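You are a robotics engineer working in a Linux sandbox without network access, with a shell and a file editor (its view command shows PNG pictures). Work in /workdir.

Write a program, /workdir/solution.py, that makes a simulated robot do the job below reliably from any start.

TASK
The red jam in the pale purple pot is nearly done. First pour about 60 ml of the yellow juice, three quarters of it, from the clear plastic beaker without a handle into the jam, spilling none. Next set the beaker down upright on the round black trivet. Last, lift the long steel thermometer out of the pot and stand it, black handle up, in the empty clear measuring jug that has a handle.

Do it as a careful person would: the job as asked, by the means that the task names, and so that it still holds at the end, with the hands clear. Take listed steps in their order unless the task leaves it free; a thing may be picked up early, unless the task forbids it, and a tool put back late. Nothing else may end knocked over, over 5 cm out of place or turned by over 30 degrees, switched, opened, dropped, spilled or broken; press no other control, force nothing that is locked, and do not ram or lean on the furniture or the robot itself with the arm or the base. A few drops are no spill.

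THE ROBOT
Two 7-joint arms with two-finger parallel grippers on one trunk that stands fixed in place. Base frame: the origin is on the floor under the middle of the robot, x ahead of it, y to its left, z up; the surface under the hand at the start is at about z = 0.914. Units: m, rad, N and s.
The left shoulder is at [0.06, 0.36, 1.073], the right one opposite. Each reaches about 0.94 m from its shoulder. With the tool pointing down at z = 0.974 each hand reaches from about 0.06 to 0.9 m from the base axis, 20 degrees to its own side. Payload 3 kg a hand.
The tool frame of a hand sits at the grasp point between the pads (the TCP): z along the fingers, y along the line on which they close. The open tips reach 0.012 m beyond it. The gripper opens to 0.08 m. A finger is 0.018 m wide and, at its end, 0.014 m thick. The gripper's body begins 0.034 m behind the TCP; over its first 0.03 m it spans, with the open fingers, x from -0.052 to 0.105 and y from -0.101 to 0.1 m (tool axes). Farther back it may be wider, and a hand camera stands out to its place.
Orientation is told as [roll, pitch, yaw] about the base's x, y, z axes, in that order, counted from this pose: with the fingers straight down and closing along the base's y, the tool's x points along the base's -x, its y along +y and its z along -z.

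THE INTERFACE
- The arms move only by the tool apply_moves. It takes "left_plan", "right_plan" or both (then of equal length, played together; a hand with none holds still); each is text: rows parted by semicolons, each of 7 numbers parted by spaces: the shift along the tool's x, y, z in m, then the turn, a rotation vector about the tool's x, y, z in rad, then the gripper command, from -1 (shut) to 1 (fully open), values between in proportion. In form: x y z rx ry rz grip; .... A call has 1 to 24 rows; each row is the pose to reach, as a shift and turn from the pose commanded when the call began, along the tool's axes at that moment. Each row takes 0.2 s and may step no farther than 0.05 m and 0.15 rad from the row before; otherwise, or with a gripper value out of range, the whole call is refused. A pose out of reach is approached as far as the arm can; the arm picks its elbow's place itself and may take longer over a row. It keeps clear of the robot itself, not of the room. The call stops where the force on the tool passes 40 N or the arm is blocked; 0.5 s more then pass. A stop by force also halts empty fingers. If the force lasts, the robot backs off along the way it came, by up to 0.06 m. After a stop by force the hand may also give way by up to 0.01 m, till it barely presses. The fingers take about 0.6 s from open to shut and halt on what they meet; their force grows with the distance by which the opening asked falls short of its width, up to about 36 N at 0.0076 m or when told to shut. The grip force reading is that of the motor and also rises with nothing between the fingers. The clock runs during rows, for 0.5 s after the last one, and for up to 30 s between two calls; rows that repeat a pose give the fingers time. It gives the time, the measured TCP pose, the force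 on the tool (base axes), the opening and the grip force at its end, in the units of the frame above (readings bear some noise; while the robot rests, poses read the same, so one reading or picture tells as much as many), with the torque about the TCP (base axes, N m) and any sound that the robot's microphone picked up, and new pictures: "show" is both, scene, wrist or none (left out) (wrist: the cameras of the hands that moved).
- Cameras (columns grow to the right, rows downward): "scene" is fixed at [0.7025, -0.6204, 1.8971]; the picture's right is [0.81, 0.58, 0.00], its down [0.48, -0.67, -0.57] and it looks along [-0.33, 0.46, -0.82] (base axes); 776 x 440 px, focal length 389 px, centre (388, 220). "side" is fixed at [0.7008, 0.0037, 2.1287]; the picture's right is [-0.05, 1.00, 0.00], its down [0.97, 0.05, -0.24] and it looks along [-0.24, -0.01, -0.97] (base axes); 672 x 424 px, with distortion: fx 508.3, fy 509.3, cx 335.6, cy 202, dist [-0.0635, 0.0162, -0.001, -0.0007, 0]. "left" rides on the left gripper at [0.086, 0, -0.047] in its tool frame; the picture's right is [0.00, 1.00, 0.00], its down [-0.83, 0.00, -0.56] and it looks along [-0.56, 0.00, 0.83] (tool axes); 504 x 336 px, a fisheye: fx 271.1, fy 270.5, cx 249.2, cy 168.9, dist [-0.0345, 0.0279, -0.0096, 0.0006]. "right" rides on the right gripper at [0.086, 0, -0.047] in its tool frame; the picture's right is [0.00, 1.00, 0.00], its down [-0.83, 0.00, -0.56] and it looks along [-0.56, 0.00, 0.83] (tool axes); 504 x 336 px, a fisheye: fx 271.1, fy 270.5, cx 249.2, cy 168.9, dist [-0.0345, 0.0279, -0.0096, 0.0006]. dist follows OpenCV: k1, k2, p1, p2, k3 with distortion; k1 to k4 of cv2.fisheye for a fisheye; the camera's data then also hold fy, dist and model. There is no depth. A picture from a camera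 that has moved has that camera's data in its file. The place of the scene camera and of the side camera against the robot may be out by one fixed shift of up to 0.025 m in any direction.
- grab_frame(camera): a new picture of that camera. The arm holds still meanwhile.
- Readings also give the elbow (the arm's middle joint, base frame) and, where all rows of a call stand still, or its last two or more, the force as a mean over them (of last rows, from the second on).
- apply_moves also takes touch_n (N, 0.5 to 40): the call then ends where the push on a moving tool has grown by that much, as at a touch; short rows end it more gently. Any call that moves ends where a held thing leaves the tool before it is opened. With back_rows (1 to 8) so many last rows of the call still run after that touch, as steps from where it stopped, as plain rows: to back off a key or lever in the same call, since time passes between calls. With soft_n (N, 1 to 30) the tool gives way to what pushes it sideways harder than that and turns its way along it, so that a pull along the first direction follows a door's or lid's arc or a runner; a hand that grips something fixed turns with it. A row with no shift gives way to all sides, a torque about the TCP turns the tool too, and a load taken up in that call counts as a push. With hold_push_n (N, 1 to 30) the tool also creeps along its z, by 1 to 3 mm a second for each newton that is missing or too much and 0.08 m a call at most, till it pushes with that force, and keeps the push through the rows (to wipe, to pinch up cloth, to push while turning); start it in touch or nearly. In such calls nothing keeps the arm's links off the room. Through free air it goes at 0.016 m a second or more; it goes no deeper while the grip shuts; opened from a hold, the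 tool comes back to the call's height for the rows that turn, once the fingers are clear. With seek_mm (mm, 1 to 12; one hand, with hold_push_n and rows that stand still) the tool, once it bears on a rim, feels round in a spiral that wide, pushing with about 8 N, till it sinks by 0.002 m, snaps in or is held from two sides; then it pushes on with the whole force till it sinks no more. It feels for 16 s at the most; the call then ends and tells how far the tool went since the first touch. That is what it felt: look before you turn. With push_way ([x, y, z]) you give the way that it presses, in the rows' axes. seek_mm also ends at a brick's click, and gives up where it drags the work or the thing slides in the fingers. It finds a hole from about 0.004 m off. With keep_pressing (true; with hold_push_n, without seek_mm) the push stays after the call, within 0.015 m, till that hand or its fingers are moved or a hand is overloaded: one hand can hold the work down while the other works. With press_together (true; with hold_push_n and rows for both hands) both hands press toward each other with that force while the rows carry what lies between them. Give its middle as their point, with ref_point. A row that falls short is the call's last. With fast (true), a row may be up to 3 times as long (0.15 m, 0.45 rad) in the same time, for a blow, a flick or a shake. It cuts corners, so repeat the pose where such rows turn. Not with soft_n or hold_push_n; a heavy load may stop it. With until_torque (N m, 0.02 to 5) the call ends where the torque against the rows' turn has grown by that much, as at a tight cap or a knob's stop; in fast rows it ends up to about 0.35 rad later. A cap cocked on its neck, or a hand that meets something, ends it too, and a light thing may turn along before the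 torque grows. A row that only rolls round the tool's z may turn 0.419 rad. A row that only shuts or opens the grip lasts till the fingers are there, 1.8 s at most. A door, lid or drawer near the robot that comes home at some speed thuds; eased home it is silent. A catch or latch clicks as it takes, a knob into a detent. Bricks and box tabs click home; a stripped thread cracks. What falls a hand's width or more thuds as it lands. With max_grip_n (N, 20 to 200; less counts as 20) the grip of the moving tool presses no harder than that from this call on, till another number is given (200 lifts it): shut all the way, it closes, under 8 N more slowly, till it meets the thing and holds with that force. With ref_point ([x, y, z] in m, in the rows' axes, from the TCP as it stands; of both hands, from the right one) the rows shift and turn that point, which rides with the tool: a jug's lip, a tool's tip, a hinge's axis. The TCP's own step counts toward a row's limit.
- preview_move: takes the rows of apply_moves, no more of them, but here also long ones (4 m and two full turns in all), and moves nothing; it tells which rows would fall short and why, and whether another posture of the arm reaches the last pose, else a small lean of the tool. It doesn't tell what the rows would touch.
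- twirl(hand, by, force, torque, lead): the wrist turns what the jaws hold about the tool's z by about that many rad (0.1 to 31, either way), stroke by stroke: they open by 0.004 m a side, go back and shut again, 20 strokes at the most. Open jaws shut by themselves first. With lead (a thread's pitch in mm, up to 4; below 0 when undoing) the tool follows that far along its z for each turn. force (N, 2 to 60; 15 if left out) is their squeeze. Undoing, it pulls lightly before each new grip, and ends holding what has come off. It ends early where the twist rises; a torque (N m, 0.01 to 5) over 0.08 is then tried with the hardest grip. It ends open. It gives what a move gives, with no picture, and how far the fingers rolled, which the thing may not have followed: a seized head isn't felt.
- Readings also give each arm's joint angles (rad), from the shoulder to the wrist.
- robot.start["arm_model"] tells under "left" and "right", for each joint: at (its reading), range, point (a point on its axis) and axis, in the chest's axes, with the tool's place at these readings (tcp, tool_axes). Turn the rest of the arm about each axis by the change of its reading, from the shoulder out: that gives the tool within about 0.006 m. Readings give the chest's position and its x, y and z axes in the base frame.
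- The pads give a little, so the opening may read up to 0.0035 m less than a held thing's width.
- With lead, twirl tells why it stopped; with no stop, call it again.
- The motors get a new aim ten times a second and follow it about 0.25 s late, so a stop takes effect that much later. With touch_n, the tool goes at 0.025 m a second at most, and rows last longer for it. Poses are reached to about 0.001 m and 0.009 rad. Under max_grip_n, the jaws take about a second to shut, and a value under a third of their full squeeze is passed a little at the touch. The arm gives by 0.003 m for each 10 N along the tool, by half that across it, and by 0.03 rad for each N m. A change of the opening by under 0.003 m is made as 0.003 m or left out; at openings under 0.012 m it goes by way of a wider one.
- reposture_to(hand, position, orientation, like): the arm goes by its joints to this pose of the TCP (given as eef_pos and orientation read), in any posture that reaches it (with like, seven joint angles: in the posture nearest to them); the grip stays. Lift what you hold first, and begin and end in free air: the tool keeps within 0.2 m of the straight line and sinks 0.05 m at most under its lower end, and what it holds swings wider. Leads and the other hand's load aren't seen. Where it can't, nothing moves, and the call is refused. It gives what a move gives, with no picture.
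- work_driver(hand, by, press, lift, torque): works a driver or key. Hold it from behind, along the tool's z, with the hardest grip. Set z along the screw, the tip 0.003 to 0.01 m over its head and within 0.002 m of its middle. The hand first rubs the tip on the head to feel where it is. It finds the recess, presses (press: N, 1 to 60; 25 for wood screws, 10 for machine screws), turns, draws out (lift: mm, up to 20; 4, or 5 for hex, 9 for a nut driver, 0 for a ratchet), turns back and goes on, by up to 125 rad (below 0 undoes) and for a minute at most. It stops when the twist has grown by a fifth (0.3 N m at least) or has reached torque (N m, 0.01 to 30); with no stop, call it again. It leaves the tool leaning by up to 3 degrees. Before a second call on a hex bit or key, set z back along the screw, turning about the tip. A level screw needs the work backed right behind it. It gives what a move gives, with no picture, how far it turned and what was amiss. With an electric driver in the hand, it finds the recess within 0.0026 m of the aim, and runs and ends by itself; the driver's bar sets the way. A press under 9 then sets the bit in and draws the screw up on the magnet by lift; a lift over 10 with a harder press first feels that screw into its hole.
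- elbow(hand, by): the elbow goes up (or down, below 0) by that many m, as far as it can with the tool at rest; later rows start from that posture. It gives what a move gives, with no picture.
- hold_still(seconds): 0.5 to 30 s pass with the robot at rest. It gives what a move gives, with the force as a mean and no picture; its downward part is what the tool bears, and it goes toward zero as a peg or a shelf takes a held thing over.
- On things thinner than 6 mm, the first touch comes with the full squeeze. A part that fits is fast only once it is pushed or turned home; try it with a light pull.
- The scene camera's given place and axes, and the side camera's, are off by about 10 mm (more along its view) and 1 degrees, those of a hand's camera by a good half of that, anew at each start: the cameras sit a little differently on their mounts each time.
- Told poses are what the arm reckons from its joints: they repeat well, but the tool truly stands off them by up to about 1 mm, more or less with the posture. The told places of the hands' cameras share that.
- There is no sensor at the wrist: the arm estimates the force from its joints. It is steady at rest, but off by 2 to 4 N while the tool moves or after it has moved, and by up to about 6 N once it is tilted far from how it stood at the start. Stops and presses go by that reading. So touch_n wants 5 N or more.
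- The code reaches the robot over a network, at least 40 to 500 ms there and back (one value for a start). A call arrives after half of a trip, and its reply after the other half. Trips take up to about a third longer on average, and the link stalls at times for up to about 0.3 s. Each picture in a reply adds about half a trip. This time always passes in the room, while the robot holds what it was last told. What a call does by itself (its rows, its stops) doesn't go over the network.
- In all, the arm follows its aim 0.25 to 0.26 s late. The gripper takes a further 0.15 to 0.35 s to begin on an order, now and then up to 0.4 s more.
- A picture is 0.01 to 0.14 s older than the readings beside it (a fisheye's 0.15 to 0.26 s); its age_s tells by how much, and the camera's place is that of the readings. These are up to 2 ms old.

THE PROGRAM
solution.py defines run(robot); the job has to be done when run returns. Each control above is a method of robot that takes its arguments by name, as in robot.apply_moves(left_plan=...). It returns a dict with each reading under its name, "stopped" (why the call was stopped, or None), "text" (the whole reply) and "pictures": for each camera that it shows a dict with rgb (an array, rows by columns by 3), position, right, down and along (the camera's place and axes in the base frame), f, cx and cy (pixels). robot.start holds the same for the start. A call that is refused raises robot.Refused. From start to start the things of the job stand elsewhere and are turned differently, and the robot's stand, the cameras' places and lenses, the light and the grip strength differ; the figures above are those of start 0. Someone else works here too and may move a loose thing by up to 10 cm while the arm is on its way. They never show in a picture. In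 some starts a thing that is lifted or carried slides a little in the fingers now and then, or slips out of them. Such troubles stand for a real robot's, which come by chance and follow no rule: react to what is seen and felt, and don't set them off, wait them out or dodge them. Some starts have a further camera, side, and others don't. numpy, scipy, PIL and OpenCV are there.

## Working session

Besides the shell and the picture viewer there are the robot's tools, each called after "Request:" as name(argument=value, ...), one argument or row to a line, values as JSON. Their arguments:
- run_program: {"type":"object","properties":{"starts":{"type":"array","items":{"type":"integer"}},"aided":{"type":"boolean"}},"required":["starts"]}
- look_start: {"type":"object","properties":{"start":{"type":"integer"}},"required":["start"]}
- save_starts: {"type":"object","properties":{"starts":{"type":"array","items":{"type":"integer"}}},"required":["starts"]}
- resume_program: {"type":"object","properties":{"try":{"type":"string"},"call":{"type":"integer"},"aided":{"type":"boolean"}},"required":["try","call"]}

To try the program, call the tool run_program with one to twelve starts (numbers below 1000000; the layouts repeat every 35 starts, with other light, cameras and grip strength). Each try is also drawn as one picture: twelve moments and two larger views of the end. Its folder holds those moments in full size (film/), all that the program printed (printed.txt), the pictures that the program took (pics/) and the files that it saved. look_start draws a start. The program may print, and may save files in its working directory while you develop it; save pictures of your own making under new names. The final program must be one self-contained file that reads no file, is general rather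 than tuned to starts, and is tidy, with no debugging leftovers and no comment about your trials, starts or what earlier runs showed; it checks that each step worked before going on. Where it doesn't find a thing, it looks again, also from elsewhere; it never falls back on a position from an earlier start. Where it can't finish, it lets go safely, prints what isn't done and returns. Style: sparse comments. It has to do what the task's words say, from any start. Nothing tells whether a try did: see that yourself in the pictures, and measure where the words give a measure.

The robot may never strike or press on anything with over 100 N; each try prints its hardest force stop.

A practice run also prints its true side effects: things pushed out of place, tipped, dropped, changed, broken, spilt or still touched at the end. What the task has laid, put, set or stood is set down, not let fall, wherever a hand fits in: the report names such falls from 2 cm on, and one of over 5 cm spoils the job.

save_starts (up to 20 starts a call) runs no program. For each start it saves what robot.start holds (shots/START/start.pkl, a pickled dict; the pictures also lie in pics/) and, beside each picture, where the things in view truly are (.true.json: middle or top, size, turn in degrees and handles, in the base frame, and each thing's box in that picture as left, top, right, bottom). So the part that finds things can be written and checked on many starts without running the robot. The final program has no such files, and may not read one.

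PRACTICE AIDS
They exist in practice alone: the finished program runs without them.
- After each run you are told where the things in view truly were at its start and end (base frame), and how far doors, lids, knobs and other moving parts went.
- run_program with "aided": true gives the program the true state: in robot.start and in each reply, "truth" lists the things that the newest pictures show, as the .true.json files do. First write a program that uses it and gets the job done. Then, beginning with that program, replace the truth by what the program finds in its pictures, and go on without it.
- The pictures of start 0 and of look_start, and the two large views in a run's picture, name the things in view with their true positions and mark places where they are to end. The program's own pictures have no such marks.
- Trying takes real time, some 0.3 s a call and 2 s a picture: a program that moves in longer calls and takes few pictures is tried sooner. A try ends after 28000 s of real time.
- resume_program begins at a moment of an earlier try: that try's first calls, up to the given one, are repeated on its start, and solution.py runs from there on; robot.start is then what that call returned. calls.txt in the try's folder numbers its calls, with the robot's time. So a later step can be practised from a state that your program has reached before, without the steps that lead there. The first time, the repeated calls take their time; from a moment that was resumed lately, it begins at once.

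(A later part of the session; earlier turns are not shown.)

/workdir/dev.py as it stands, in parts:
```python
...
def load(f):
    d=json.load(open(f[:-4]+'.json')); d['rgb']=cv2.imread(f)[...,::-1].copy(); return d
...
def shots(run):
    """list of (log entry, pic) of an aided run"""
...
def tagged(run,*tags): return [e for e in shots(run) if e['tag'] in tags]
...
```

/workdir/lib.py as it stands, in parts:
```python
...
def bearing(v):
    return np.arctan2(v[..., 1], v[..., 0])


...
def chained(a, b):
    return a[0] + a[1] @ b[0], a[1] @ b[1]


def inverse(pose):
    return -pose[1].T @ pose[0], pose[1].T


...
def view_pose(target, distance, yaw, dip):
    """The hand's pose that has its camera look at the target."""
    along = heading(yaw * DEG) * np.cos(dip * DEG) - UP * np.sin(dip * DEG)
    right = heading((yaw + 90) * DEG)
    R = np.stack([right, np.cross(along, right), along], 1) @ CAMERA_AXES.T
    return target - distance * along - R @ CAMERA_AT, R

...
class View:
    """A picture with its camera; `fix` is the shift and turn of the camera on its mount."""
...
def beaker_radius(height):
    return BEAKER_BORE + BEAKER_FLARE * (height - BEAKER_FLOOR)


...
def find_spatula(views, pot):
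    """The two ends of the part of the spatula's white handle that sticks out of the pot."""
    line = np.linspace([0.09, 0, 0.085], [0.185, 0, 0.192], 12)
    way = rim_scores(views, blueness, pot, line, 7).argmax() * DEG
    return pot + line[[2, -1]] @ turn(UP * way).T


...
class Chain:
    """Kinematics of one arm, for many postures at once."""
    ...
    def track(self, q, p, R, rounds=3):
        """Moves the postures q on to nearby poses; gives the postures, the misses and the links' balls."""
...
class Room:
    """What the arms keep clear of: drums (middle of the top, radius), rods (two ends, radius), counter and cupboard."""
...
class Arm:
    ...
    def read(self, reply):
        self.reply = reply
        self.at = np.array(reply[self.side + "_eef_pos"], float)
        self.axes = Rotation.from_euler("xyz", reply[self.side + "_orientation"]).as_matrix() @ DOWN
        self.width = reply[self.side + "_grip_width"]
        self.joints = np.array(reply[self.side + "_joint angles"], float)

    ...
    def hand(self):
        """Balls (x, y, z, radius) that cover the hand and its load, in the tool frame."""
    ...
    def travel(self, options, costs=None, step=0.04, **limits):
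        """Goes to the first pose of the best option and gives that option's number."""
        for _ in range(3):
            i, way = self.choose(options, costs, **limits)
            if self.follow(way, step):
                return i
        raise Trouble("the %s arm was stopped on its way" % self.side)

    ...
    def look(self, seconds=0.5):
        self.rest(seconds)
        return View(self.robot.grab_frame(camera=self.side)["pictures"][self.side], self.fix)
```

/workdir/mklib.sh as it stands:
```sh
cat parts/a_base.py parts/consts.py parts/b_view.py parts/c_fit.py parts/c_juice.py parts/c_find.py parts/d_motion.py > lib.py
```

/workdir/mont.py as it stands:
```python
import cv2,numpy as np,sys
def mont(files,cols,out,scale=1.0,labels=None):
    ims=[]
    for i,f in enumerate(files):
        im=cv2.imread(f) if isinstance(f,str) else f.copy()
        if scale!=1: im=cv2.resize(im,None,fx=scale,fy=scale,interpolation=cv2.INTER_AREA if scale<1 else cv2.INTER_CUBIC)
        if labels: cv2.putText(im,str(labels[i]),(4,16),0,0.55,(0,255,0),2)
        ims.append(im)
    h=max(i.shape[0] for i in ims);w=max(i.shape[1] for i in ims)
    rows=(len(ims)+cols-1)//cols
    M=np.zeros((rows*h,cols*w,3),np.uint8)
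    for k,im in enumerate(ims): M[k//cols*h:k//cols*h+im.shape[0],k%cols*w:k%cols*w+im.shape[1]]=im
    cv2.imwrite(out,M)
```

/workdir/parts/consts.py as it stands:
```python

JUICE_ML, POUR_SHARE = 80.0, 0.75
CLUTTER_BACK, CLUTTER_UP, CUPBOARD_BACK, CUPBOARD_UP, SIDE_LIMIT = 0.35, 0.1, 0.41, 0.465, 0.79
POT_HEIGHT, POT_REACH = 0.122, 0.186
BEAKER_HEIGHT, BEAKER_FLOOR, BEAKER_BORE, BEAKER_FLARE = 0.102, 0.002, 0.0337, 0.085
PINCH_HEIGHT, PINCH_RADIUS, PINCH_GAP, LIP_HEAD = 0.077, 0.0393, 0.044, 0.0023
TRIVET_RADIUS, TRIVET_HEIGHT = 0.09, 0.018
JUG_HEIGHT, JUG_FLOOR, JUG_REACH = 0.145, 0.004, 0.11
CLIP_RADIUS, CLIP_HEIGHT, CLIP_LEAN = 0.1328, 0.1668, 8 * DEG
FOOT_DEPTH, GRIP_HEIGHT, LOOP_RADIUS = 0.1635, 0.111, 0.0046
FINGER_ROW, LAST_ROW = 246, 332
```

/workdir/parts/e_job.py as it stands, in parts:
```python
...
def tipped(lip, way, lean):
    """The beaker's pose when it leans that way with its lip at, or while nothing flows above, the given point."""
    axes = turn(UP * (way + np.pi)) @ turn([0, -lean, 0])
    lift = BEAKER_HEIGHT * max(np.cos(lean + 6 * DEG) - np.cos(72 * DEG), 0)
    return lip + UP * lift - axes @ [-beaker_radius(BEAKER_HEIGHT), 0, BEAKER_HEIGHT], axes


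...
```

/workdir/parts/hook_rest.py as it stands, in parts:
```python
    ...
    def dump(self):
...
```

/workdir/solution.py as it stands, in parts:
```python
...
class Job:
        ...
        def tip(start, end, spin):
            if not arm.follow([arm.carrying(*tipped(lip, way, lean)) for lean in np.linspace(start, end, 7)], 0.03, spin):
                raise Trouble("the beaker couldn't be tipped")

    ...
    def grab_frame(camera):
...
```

View /workdir/runs/015_start0/film.png

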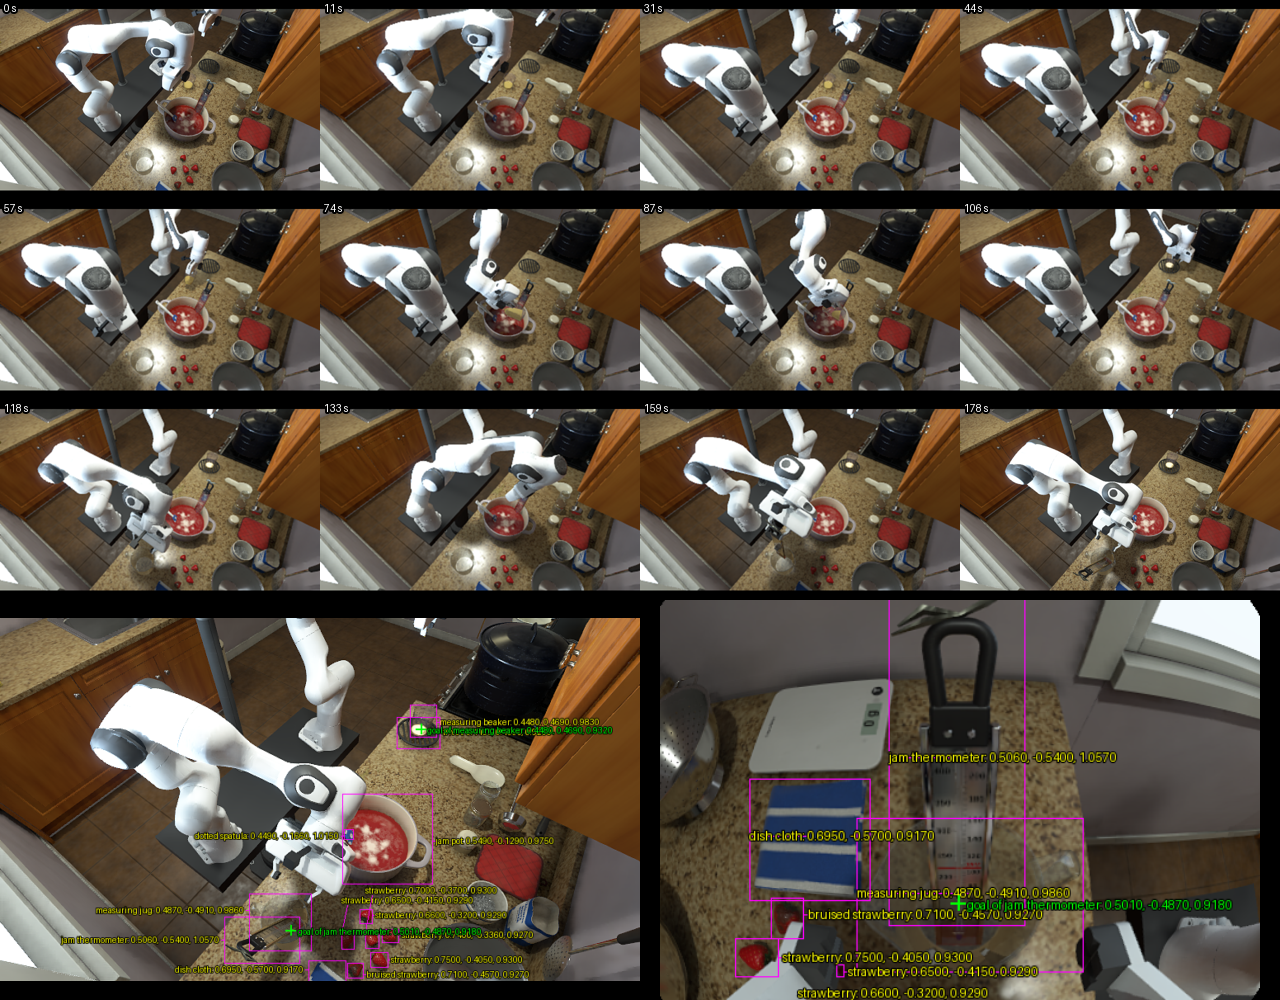

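```bash
cd /workdir && python -c "
import dev,cv2,numpy as np
from mont import mont
L=dev.shots('015_start0')
for e in L: print(e['file'][-14:],e['tag'],round(e['t']),np.round(e['p'],3))
ims=[cv2.imread(f'runs/015_start0/film/{n}.png') for n in ('03_44s','04_57s','05_74s','08_118s')]
print(ims[0].shape)
h,w=ims[0].shape[:2]
ims=[cv2.resize(i[int(h*.15):int(h*.8),int(w*.4):int(w*.8)],None,fx=2,fy=2,interpolation=cv2.INTER_CUBIC) for i in ims]
cv2.imwrite('v/a.png',np.vstack([np.hstack(ims[:2]),np.hstack(ims[2:])]))
"
```

```text
s/007_left.png survey 6 [0.42 0.46 1.31]
s/012_left.png survey 10 [0.42 0.48 1.31]
/016_right.png survey 13 [ 0.45 -0.14  1.33]
/021_right.png survey 17 [ 0.42 -0.2   1.33]
/025_right.png survey 21 [ 0.42  -0.48   1.311]
/030_right.png survey 25 [ 0.42 -0.46  1.31]
s/034_left.png survey 29 [0.45 0.14 1.33]
s/039_left.png survey 32 [0.42 0.2  1.33]
s/045_left.png pour/take_beaker/sight 41 [0.424 0.2   1.11 ]
s/050_left.png pour/take_beaker 45 [0.408 0.216 1.05 ]
s/054_left.png pour/take_beaker 50 [0.408 0.211 0.991]
s/062_left.png pour/over_pot 63 [ 0.604 -0.14   1.194]
/064_right.png pour/over_pot 64 [ 0.42 -0.46  1.31]
s/066_left.png pour/read_juice 66 [ 0.604 -0.14   1.194]
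s/069_left.png pour/read_juice 68 [ 0.604 -0.14   1.194]
s/071_left.png pour/read_juice 71 [ 0.604 -0.14   1.194]
s/079_left.png pour/read_juice 85 [ 0.591 -0.142  1.199]
s/086_left.png set_beaker_down/sight 96 [0.488 0.468 1.089]
s/088_left.png set_beaker_down/read_juice 97 [0.488 0.468 1.089]
s/098_left.png set_beaker_down/sight 111 [0.449 0.434 1.127]
s/101_left.png set_beaker_down 112 [0.449 0.434 1.127]
/108_right.png stand_thermometer/sight 119 [ 0.502 -0.457  1.199]
/114_right.png stand_thermometer/take_thermometer/inspect_thermometer 125 [ 0.546 -0.045  1.318]
/118_right.png stand_thermometer/take_thermometer/inspect_thermometer 128 [ 0.601 -0.067  1.318]
/124_right.png stand_thermometer/take_thermometer 138 [ 0.579 -0.04   1.22 ]
/135_right.png stand_thermometer/sight 156 [ 0.45  -0.185  1.356]
/149_right.png  178 [ 0.501 -0.441  1.183]
(400, 640, 3)
```

View /workdir/v/a.png

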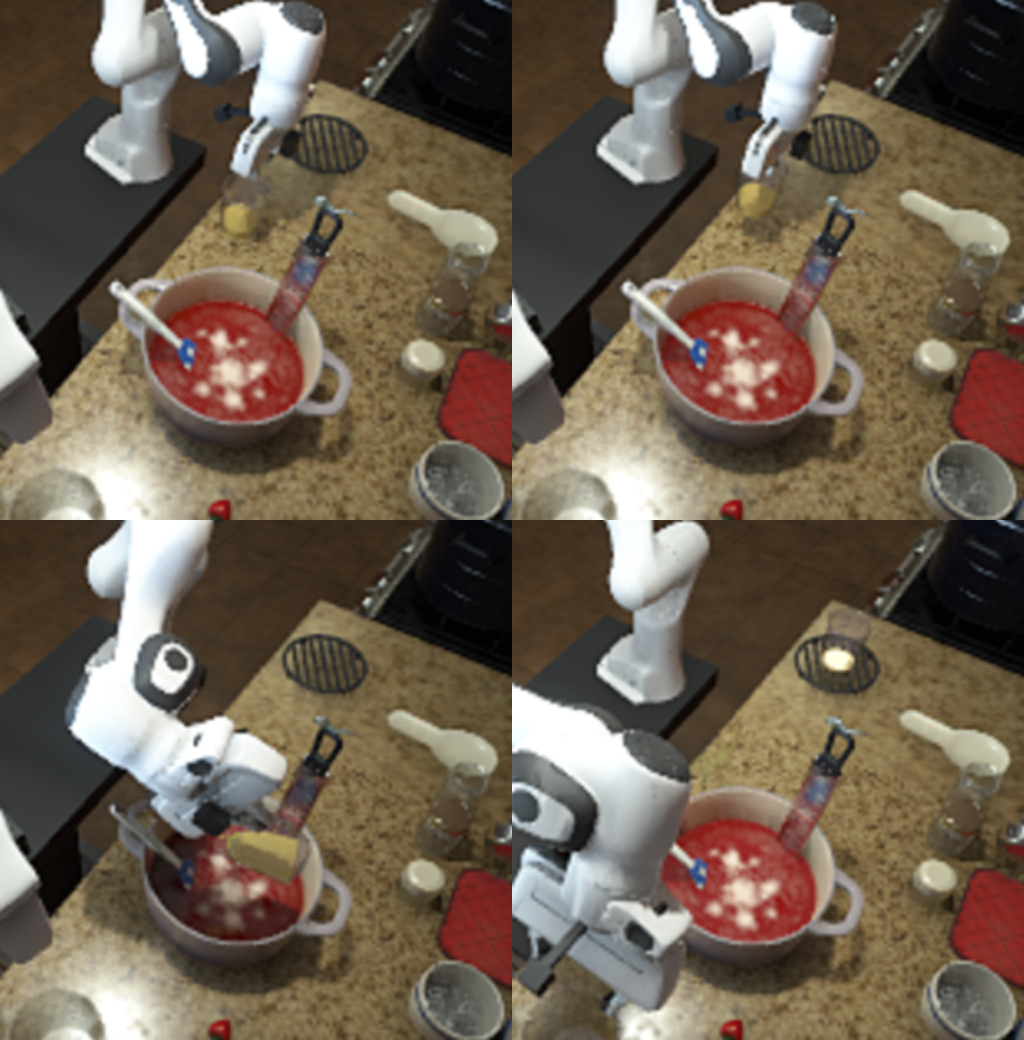

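```bash
cd /workdir && python -c "
import dev,cv2,numpy as np
ims=[cv2.imread(f'runs/015_start0/film/{n}.png') for n in ('03_44s','04_57s','06_87s','07_106s')]
ims=[cv2.resize(i[110:230,320:440],None,fx=4,fy=4,interpolation=cv2.INTER_CUBIC) for i in ims]
a=np.vstack([np.hstack(ims[:2]),np.hstack(ims[2:])])
b=np.vstack([cv2.resize(cv2.imread('runs/015_start0/pics/'+n),(720,480)) for n in ('062_left.png','114_right.png')])
cv2.imwrite('v/a.png',np.hstack([a,b]))
"
```

```text
(no output)
```

View /workdir/v/a.png

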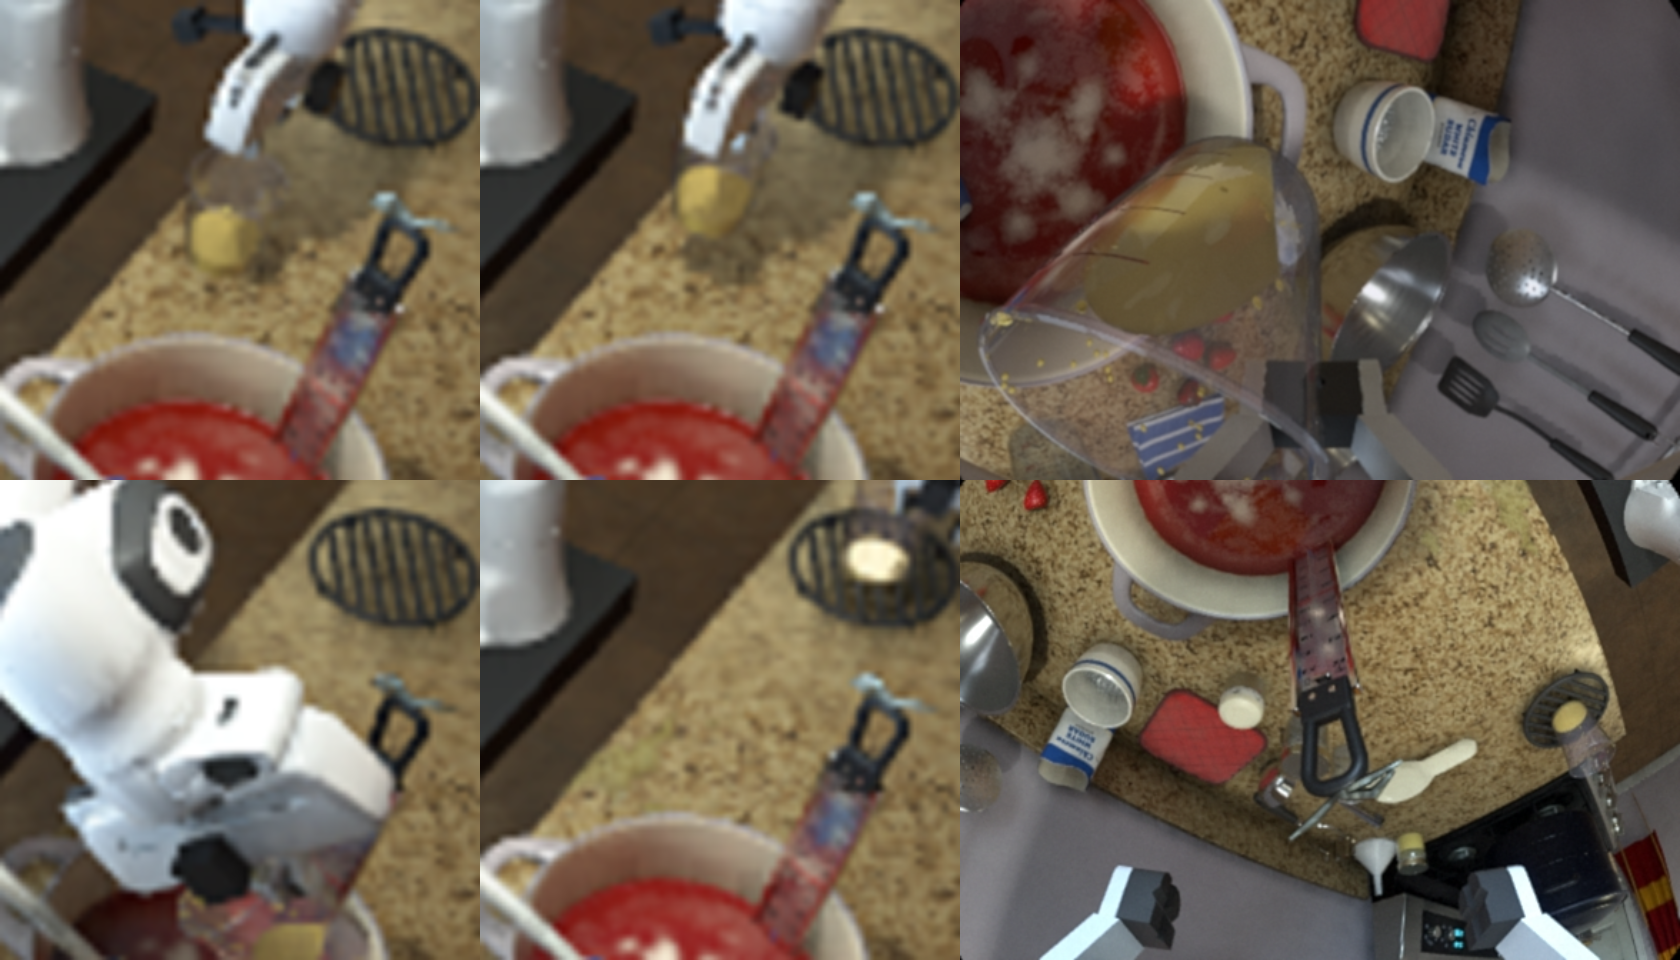

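```bash
cd /workdir && python -c "
import dev,cv2,glob,numpy as np,os
from mont import mont
ims=[]
for r in sorted(glob.glob('runs/01[345]_*')):
    try: L=dev.tagged(os.path.basename(r),'pour/over_pot')
    except Exception as e: continue
    e=[x for x in L if x['side']=='left'][0]
    im=cv2.imread(e['file'])[40:336,0:300].copy(); cv2.putText(im,r[5:],(3,15),0,.5,(255,255,255),1); ims.append(im)
print(len(ims))
while len(ims)%5: ims.append(ims[0]*0)
cv2.imwrite('v/a.png',np.vstack([np.hstack(ims[i:i+5]) for i in range(0,len(ims),5)]))
"
```

```text
15
```

View /workdir/v/a.png

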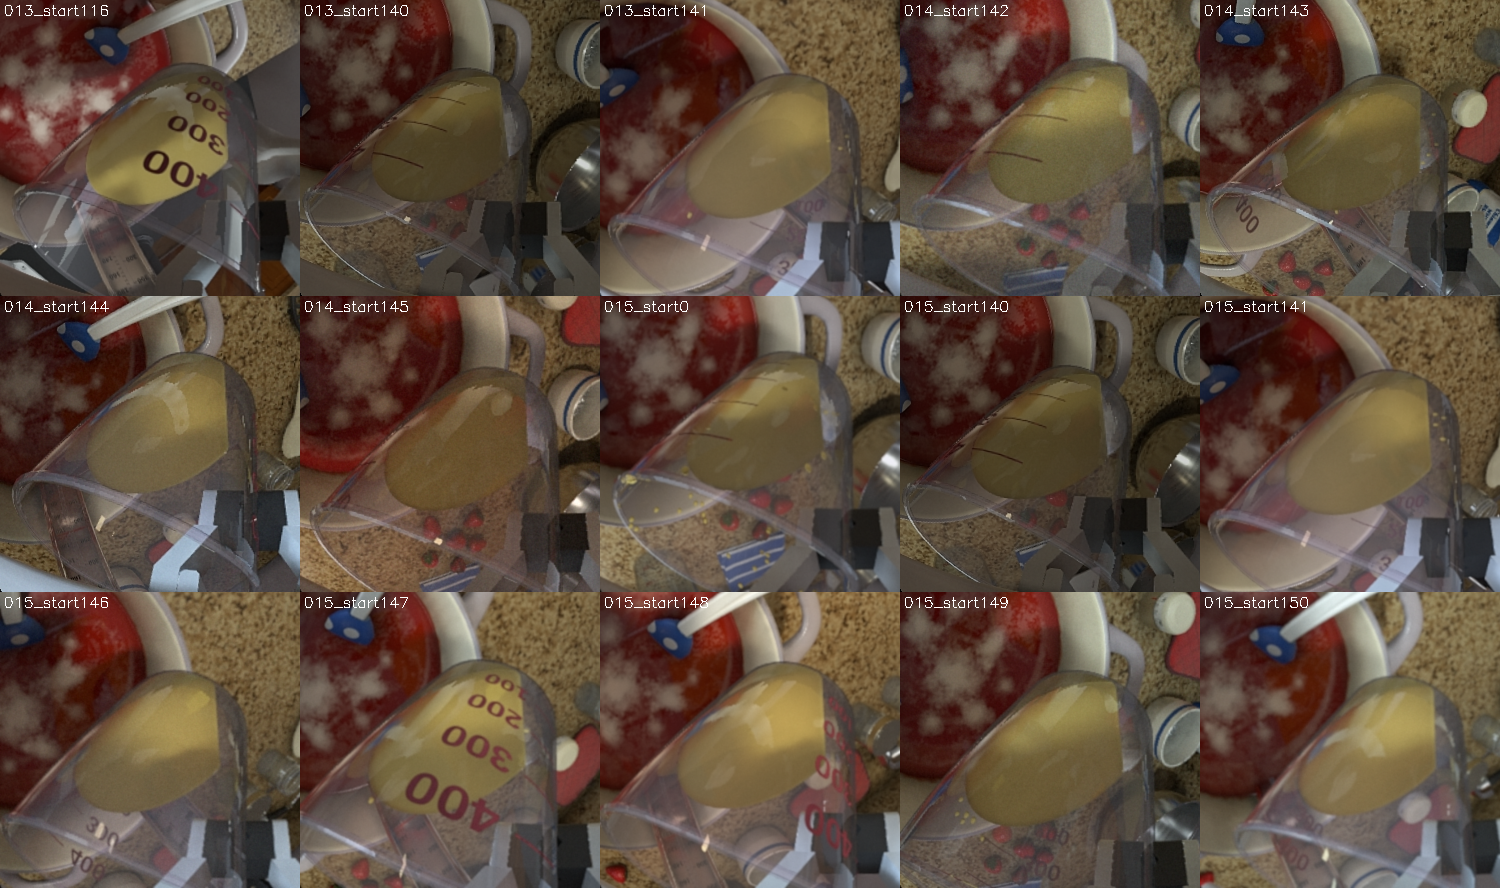

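```bash
cd /workdir && cat runs/015_start149/printed.txt; python -c "
import dev,cv2,numpy as np
L=dev.shots('015_start149')
for e in L:
    t=e['truth']
    sp=[v for k,v in t.items() if 'spatula' in k]
    print(e['file'][-14:],e['tag'][-30:],round(e['t']),np.round(e['p'],3), sp[0].get('centre') if sp else None, sp[0].get('tilt') if sp else None)
print(t['jam pot'],t['measuring jug'])
"
```

```text
p0.61(0); b0.37(2); t0.70(1); j0.39(1); p0.62(0); clip 76 2.2; b0.36(1); b0.33(3); b0.21(1); w3.9 t59
; p0.25(2); ml 79.4 0.86 z-2 s0; ml 21.2 0.79 z-3 s0; poured 58.3 t86
; t0.51(1); ml 21.2 0.59 z-2 s1; down True 3; b0.42(2); t0.51(1); j0.69(1); p0.33(2); clip 77 2.5; loop [0.9 0.8]; loop [0.7]; w38.7 t151; j0.46(1); down True -2; lean 30; end t 185
s/007_left.png survey 7 [0.42  0.46  1.309] [0.399, -0.066, 1.015] 40
s/012_left.png survey 12 [0.42 0.48 1.31] [0.399, -0.066, 1.015] 40
/016_right.png survey 15 [ 0.45 -0.14  1.33] [0.399, -0.066, 1.015] 40
/021_right.png survey 19 [ 0.42 -0.2   1.33] [0.399, -0.066, 1.015] 40
/026_right.png survey 23 [ 0.42 -0.48  1.31] [0.399, -0.066, 1.015] 40
/030_right.png survey 28 [ 0.42 -0.46  1.31] [0.399, -0.066, 1.015] 40
s/035_left.png survey 32 [0.45 0.14 1.33] [0.399, -0.066, 1.015] 40
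s/040_left.png survey 36 [0.42 0.2  1.33] [0.399, -0.066, 1.015] 40
s/046_left.png pour/take_beaker/sight 44 [0.348 0.255 1.109] [0.399, -0.066, 1.015] 40
s/051_left.png pour/take_beaker 51 [0.37  0.25  1.051] [0.399, -0.066, 1.015] 40
s/055_left.png pour/take_beaker 56 [0.366 0.247 0.991] [0.399, -0.066, 1.015] 40
s/063_left.png pour/over_pot 69 [ 0.544 -0.016  1.194] [0.399, -0.066, 1.015] 41
/065_right.png pour/over_pot 70 [ 0.42 -0.46  1.31] [0.399, -0.066, 1.015] 41
s/067_left.png pour/read_juice 72 [ 0.544 -0.016  1.194] [0.399, -0.066, 1.015] 41
s/075_left.png pour/read_juice 87 [ 0.542 -0.018  1.191] [0.524, -0.092, 0.997] 52
s/082_left.png set_beaker_down/sight 97 [0.455 0.469 1.076] [0.524, -0.092, 0.997] 52
s/084_left.png set_beaker_down/read_juice 99 [0.456 0.469 1.076] [0.524, -0.092, 0.997] 52
s/094_left.png set_beaker_down/sight 113 [0.435 0.428 1.128] [0.524, -0.092, 0.997] 52
s/097_left.png set_beaker_down 114 [0.435 0.428 1.128] [0.524, -0.092, 0.997] 52
/104_right.png stand_thermometer/sight 121 [ 0.403 -0.514  1.199] [0.524, -0.092, 0.997] 52
/110_right.png hermometer/inspect_thermometer 128 [0.481 0.064 1.32 ] [0.524, -0.091, 0.997] 52
/114_right.png hermometer/inspect_thermometer 132 [0.555 0.044 1.32 ] [0.524, -0.091, 0.997] 52
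/120_right.png d_thermometer/take_thermometer 142 [0.52  0.066 1.221] [0.524, -0.091, 0.997] 52
/131_right.png stand_thermometer/sight 162 [ 0.35  -0.242  1.357] [0.524, -0.091, 0.997] 52
/145_right.png  185 [ 0.403 -0.5    1.183] [0.524, -0.091, 0.997] 52
{'name': 'jam pot', 'centre': [0.497, -0.023, 0.975], 'size': [0.368, 0.274, 0.122], 'yaw': 7.0, 'tilt': 0, 'foot_top_z': [0.914, 1.036], 'handles': [[0.671, 0.01, 1.027], [0.323, -0.056, 1.027]]} {'name': 'measuring jug', 'top': [0.402, -0.544, 0.918], 'size': [0.173, 0.12, 0.145], 'yaw': -175.0, 'centre': [0.388, -0.545, 0.986], 'tilt': 0, 'foot_top_z': [0.914, 1.059], 'handles': [[0.307, -0.552, 0.994]]}
```

View /workdir/runs/015_start149/film.png

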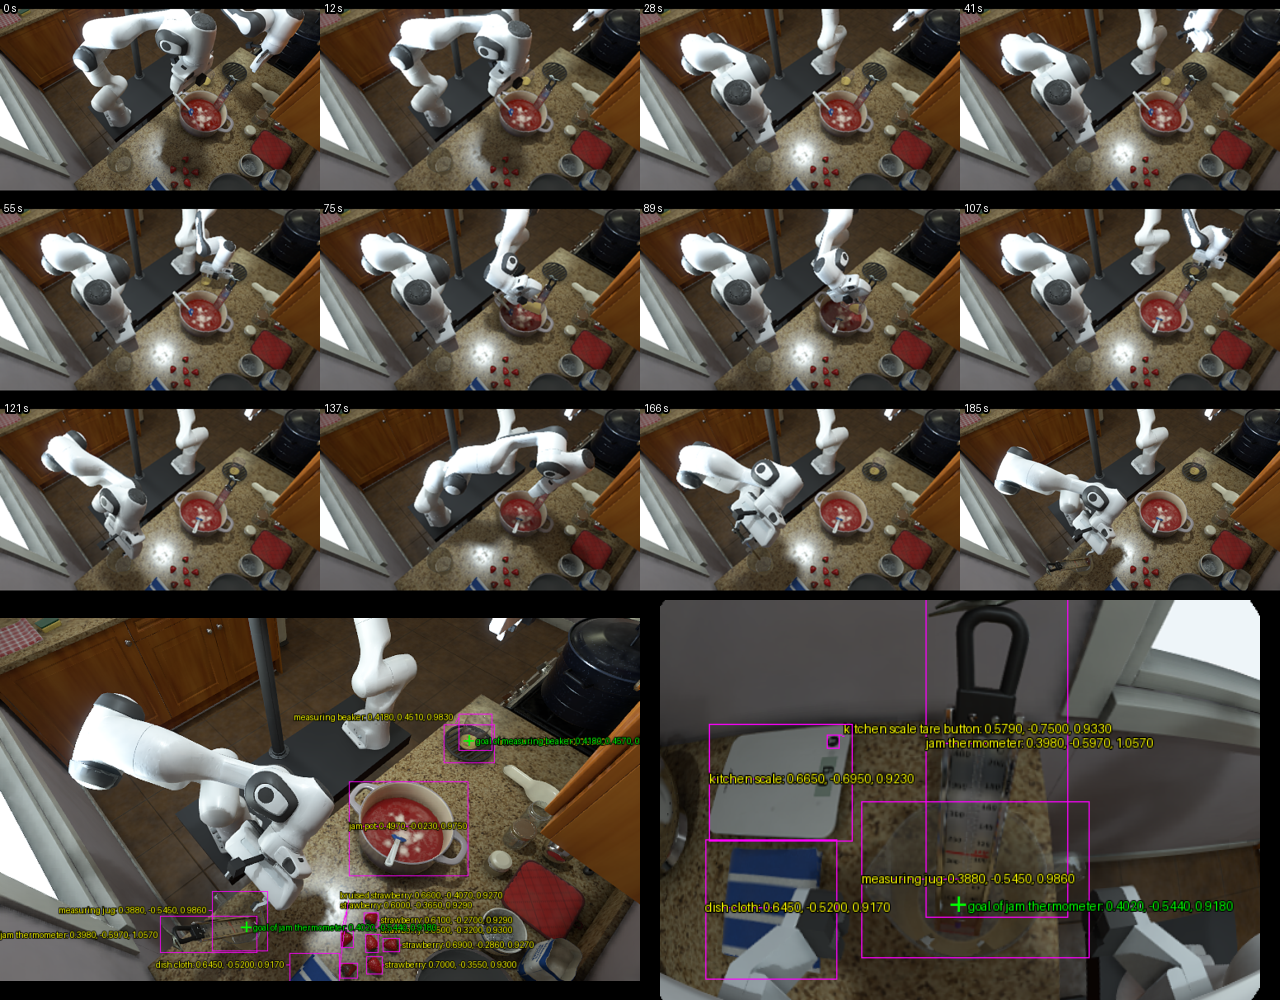

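```bash
cd /workdir && ls runs/015_start149/film; python -c "
import cv2,numpy as np,glob
fs=sorted(glob.glob('runs/015_start149/film/*'))
ims=[cv2.imread(fs[i]) for i in (3,4,5,6)]
ims=[cv2.resize(i[40:300,270:500],None,fx=2.6,fy=2.6,interpolation=cv2.INTER_CUBIC) for i in ims]
cv2.imwrite('v/a.png',np.hstack(ims[1:]))
"; sed -n 50,70p runs/015_start149/calls.txt
```

```text
00_0s.png
01_12s.png
02_28s.png
03_41s.png
04_55s.png
05_75s.png
06_89s.png
07_107s.png
08_121s.png
09_137s.png
10_166s.png
11_185s.png
50 67.5 s apply_moves
51 68.7 s hold_still
52 68.8 s grab_frame
53 70.0 s hold_still
54 70.1 s grab_frame
55 71.8 s hold_still
56 72.0 s grab_frame
57 75.1 s apply_moves
58 79.3 s apply_moves
59 82.4 s hold_still
60 85.1 s apply_moves
61 86.7 s hold_still
62 86.8 s grab_frame
63 88.8 s preview_move
64 92.3 s apply_moves
65 95.7 s apply_moves
66 96.8 s hold_still
67 96.9 s grab_frame
68 98.6 s hold_still
69 98.8 s grab_frame
70 101.7 s apply_moves
```

View /workdir/v/a.png

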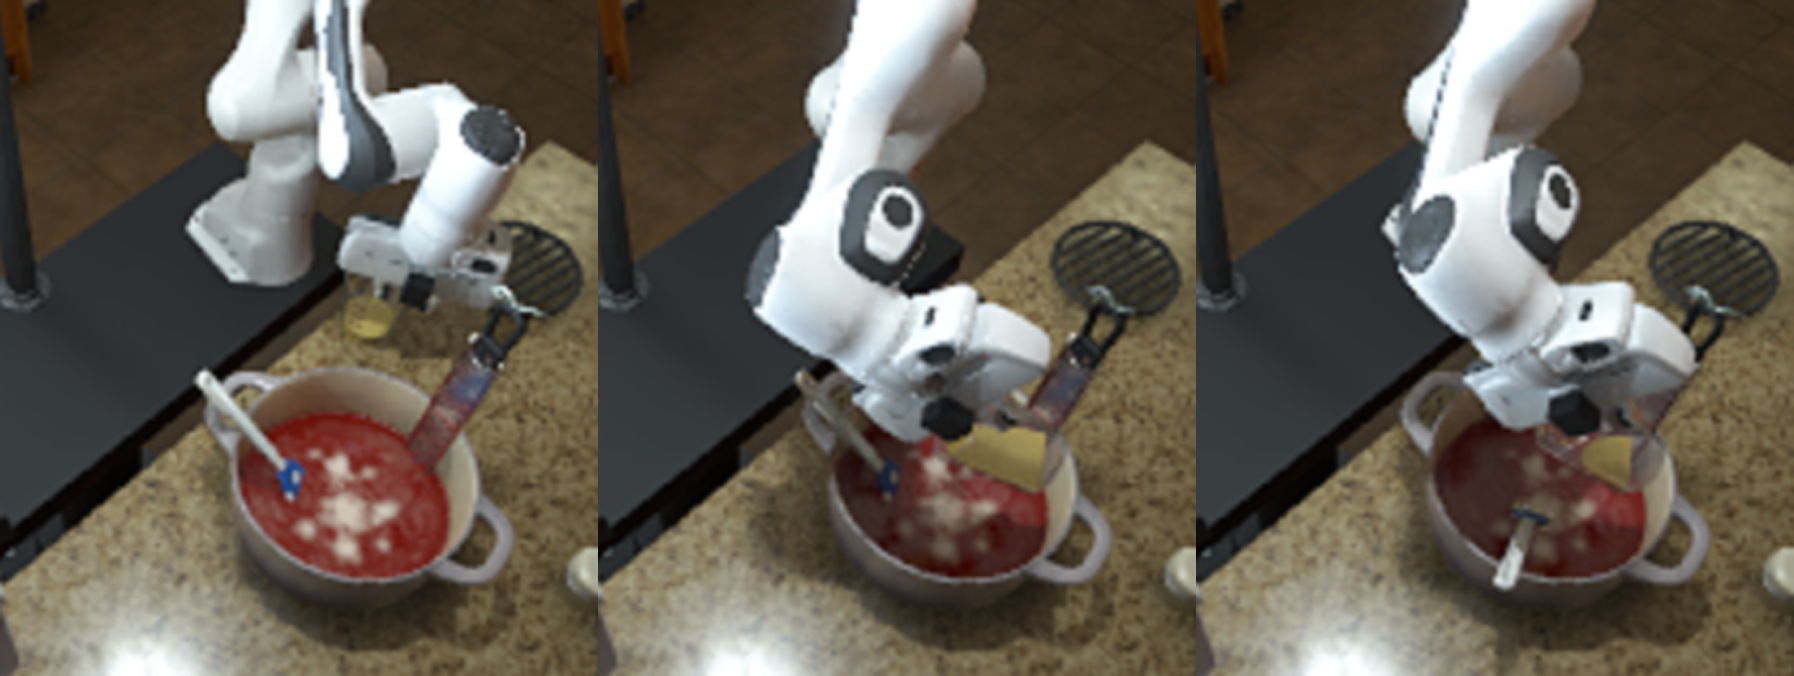

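```bash
cd /workdir
cp solution.py v/solution_dev_015.py
sh mklib.sh; cat lib.py > solution.py; cat >> solution.py <<'E'

import json
def run(robot):
    room = Room()
    L, Rr = Arm(robot, "left", room), Arm(robot, "right", room)
    L.other, Rr.other = Rr, L
    print(L.at, L.joints.tolist(), L.axes.tolist())
    r = robot.grab_frame(camera="scene")
    print([t for t in r["truth"] if "spat" in t["name"]])
    Rr.travel([[view_pose(np.array([.4,-.05,1.12]), .42, 80, 8)], [view_pose(np.array([.4,-.05,1.12]), .42, 90, 15)], [view_pose(np.array([.4,-.05,1.12]), .42, 70, 20)]])
    Rr.look()
    json.dump(dict(q=L.joints.tolist(), p=L.at.tolist(), R=L.axes.tolist(), model=robot.start["arm_model"], chest=robot.start["chest position"]), open("state.json", "w"), default=lambda a: np.asarray(a).tolist())
E
```

```text
(no output)
```

Request:
resume_program(
  try="runs/015_start149",
  call=58,
  aided=true,
)

```text
start 149: the simulator could not run this start; take another
```

```bash
cd /workdir && ls -dt runs/* | head -3; ls $(ls -dt runs/* | head -1); tail -15 solution.py | head -5
```

```text
runs/016_start149
runs/015_start141
runs/015_start0
printed.txt
solution.py
    def look(self, seconds=0.5):
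        self.rest(seconds)
        return View(self.robot.grab_frame(camera=self.side)["pictures"][self.side], self.fix)

import json
```

```bash
cd /workdir && cat runs/016_start149/printed.txt; free -m; uptime
```

```text
               total        used        free      shared  buff/cache   available
Mem:            3984         294        3761          13         104        3689
Swap:              0           0           0
 11:08:35 up  3:29,  0 users,  load average: 0.00, 0.00, 0.00
```

Request:
resume_program(
  try="runs/015_start149",
  call=58,
  aided=true,
)

```text
start 149: the simulator could not run this start; take another
```

```bash
cd /workdir && cat > t30.py <<'E'
import dev,pickle,numpy as np,sys
src=open('lib.py').read()+open('parts/e_job.py').read()
import types; S=types.ModuleType('S'); exec(src,S.__dict__)
run=sys.argv[1]; n=int(run.split('start')[1])%35
st=pickle.load(open(f'shots/{n}/start.pkl','rb'))
ch=S.Chain(st['arm_model']['left'],np.array(st['chest position']))
L=dev.shots(run)
views=[S.View(dev.load(e['file']),np.array(e['fix'])) for e in L if e['tag']=='survey']
fx={e['side']:np.array(e['fix']) for e in L}
views=[S.View(dev.load(e['file']),fx[e['side']]) for e in L if e['tag']=='survey']
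e=[e for e in L if e['tag']=='pour/over_pot'][0]
pot=np.array(e['truth']['jam pot']['centre']); pot[2]=S.TOP
a,b=S.find_spatula(views,pot); print('rod',a,b, e['truth']['dotted spatula'])
held=[np.array(h) for h in e['held']]
foot,ax=S.chained((e['p'],e['R']),held)
way=S.bearing(ax[:,2]); lip0=foot+ax@[-S.beaker_radius(.102),0,.102]
lip=lip0-S.UP*.102*(np.cos(51*S.DEG)-np.cos(72*S.DEG)); print('lip',lip-pot,way/S.DEG)
room=S.Room(); room.edge=.34; room.rods['s']=(a,b,.02)
class A: width=.003; load=[]
balls=S.Arm.hand(A)
q=np.array(e['q'])[None]
def rodgap(P,r):
    s=np.clip((P-a)@(b-a)/((b-a)@(b-a)),0,1); return np.linalg.norm(P-a-s[:,None]*(b-a),axis=1)-r
for lean in range(45,86,5):
    p,R=S.chained(S.tipped(lip,way,lean*S.DEG),S.inverse(held))
    q,off,body=ch.track(q,p[None],R[None])
    g1=rodgap(p+balls[:,:3]@R.T,balls[:,3]); g2=rodgap(body[0],ch.radii)
    print(lean,np.round(p,3),np.round(q[0],2),'hand',g1.argmin(),round(g1.min(),3),'body',g2.argmin(),round(g2.min(),3))
print([ (x['tag'],np.round(x['q'],2)) for x in L if x['tag']=='pour/read_juice'])
E
python t30.py 015_start149
```

```text
rod [ 0.39825493 -0.06491479  1.01845455] [ 0.3267066  -0.09528526  1.106     ] {'name': 'dotted spatula', 'centre': [0.399, -0.066, 1.015], 'size': [0.052, 0.01, 0.25], 'yaw': 115.0, 'tilt': 41, 'foot_top_z': [0.916, 1.114]}
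lip [-0.01786874 -0.03095788  0.2073245 ] -149.9886811501972
45 [ 0.544 -0.016  1.194] [ 0.35  0.06  0.51  1.8  -0.77  1.24  0.05] hand 0 0.127 body 7 0.16
50 [ 0.541 -0.018  1.193] [ 0.36  0.06  0.52  1.83 -0.86  1.25  0.12] hand 0 0.119 body 7 0.147
55 [ 0.537 -0.02   1.192] [ 0.38  0.06  0.53  1.86 -0.95  1.26  0.18] hand 0 0.11 body 7 0.134
60 [ 0.533 -0.023  1.189] [ 0.4   0.06  0.54  1.88 -1.05  1.29  0.25] hand 0 0.101 body 7 0.121
65 [ 0.529 -0.025  1.186] [ 0.42  0.07  0.55  1.91 -1.14  1.33  0.32] hand 0 0.091 body 7 0.108
70 [ 0.524 -0.028  1.189] [ 0.44  0.07  0.56  1.92 -1.22  1.37  0.37] hand 0 0.087 body 7 0.1
75 [ 0.518 -0.031  1.194] [ 0.46  0.08  0.57  1.93 -1.3   1.43  0.41] hand 0 0.083 body 7 0.092
80 [ 0.513 -0.035  1.197] [ 0.49  0.09  0.58  1.94 -1.38  1.49  0.45] hand 0 0.079 body 7 0.084
85 [ 0.507 -0.038  1.2  ] [ 0.51  0.11  0.59  1.96 -1.45  1.56  0.48] hand 10 0.075 body 7 0.077
[('pour/read_juice', array([ 0.35,  0.06,  0.51,  1.8 , -0.76,  1.24,  0.05])), ('pour/read_juice', array([ 0.38,  0.06,  0.52,  1.84, -0.91,  1.25,  0.15]))]
```

```bash
cd /workdir && python -c "
import cv2,numpy as np,glob
a=[cv2.imread(f'runs/015_start0/film/{n}.png') for n in ('00_0s','03_44s','10_159s','11_178s')]
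a=[cv2.resize(i[y:y+220,x:x+220],None,fx=3,fy=3,interpolation=cv2.INTER_CUBIC) for i,(x,y) in zip(a,((240,0),(290,0),(160,110),(160,150)))]
cv2.imwrite('v/a.png',np.vstack([np.hstack(a[:2]),np.hstack(a[2:])]))
"
```

```text
(no output)
```

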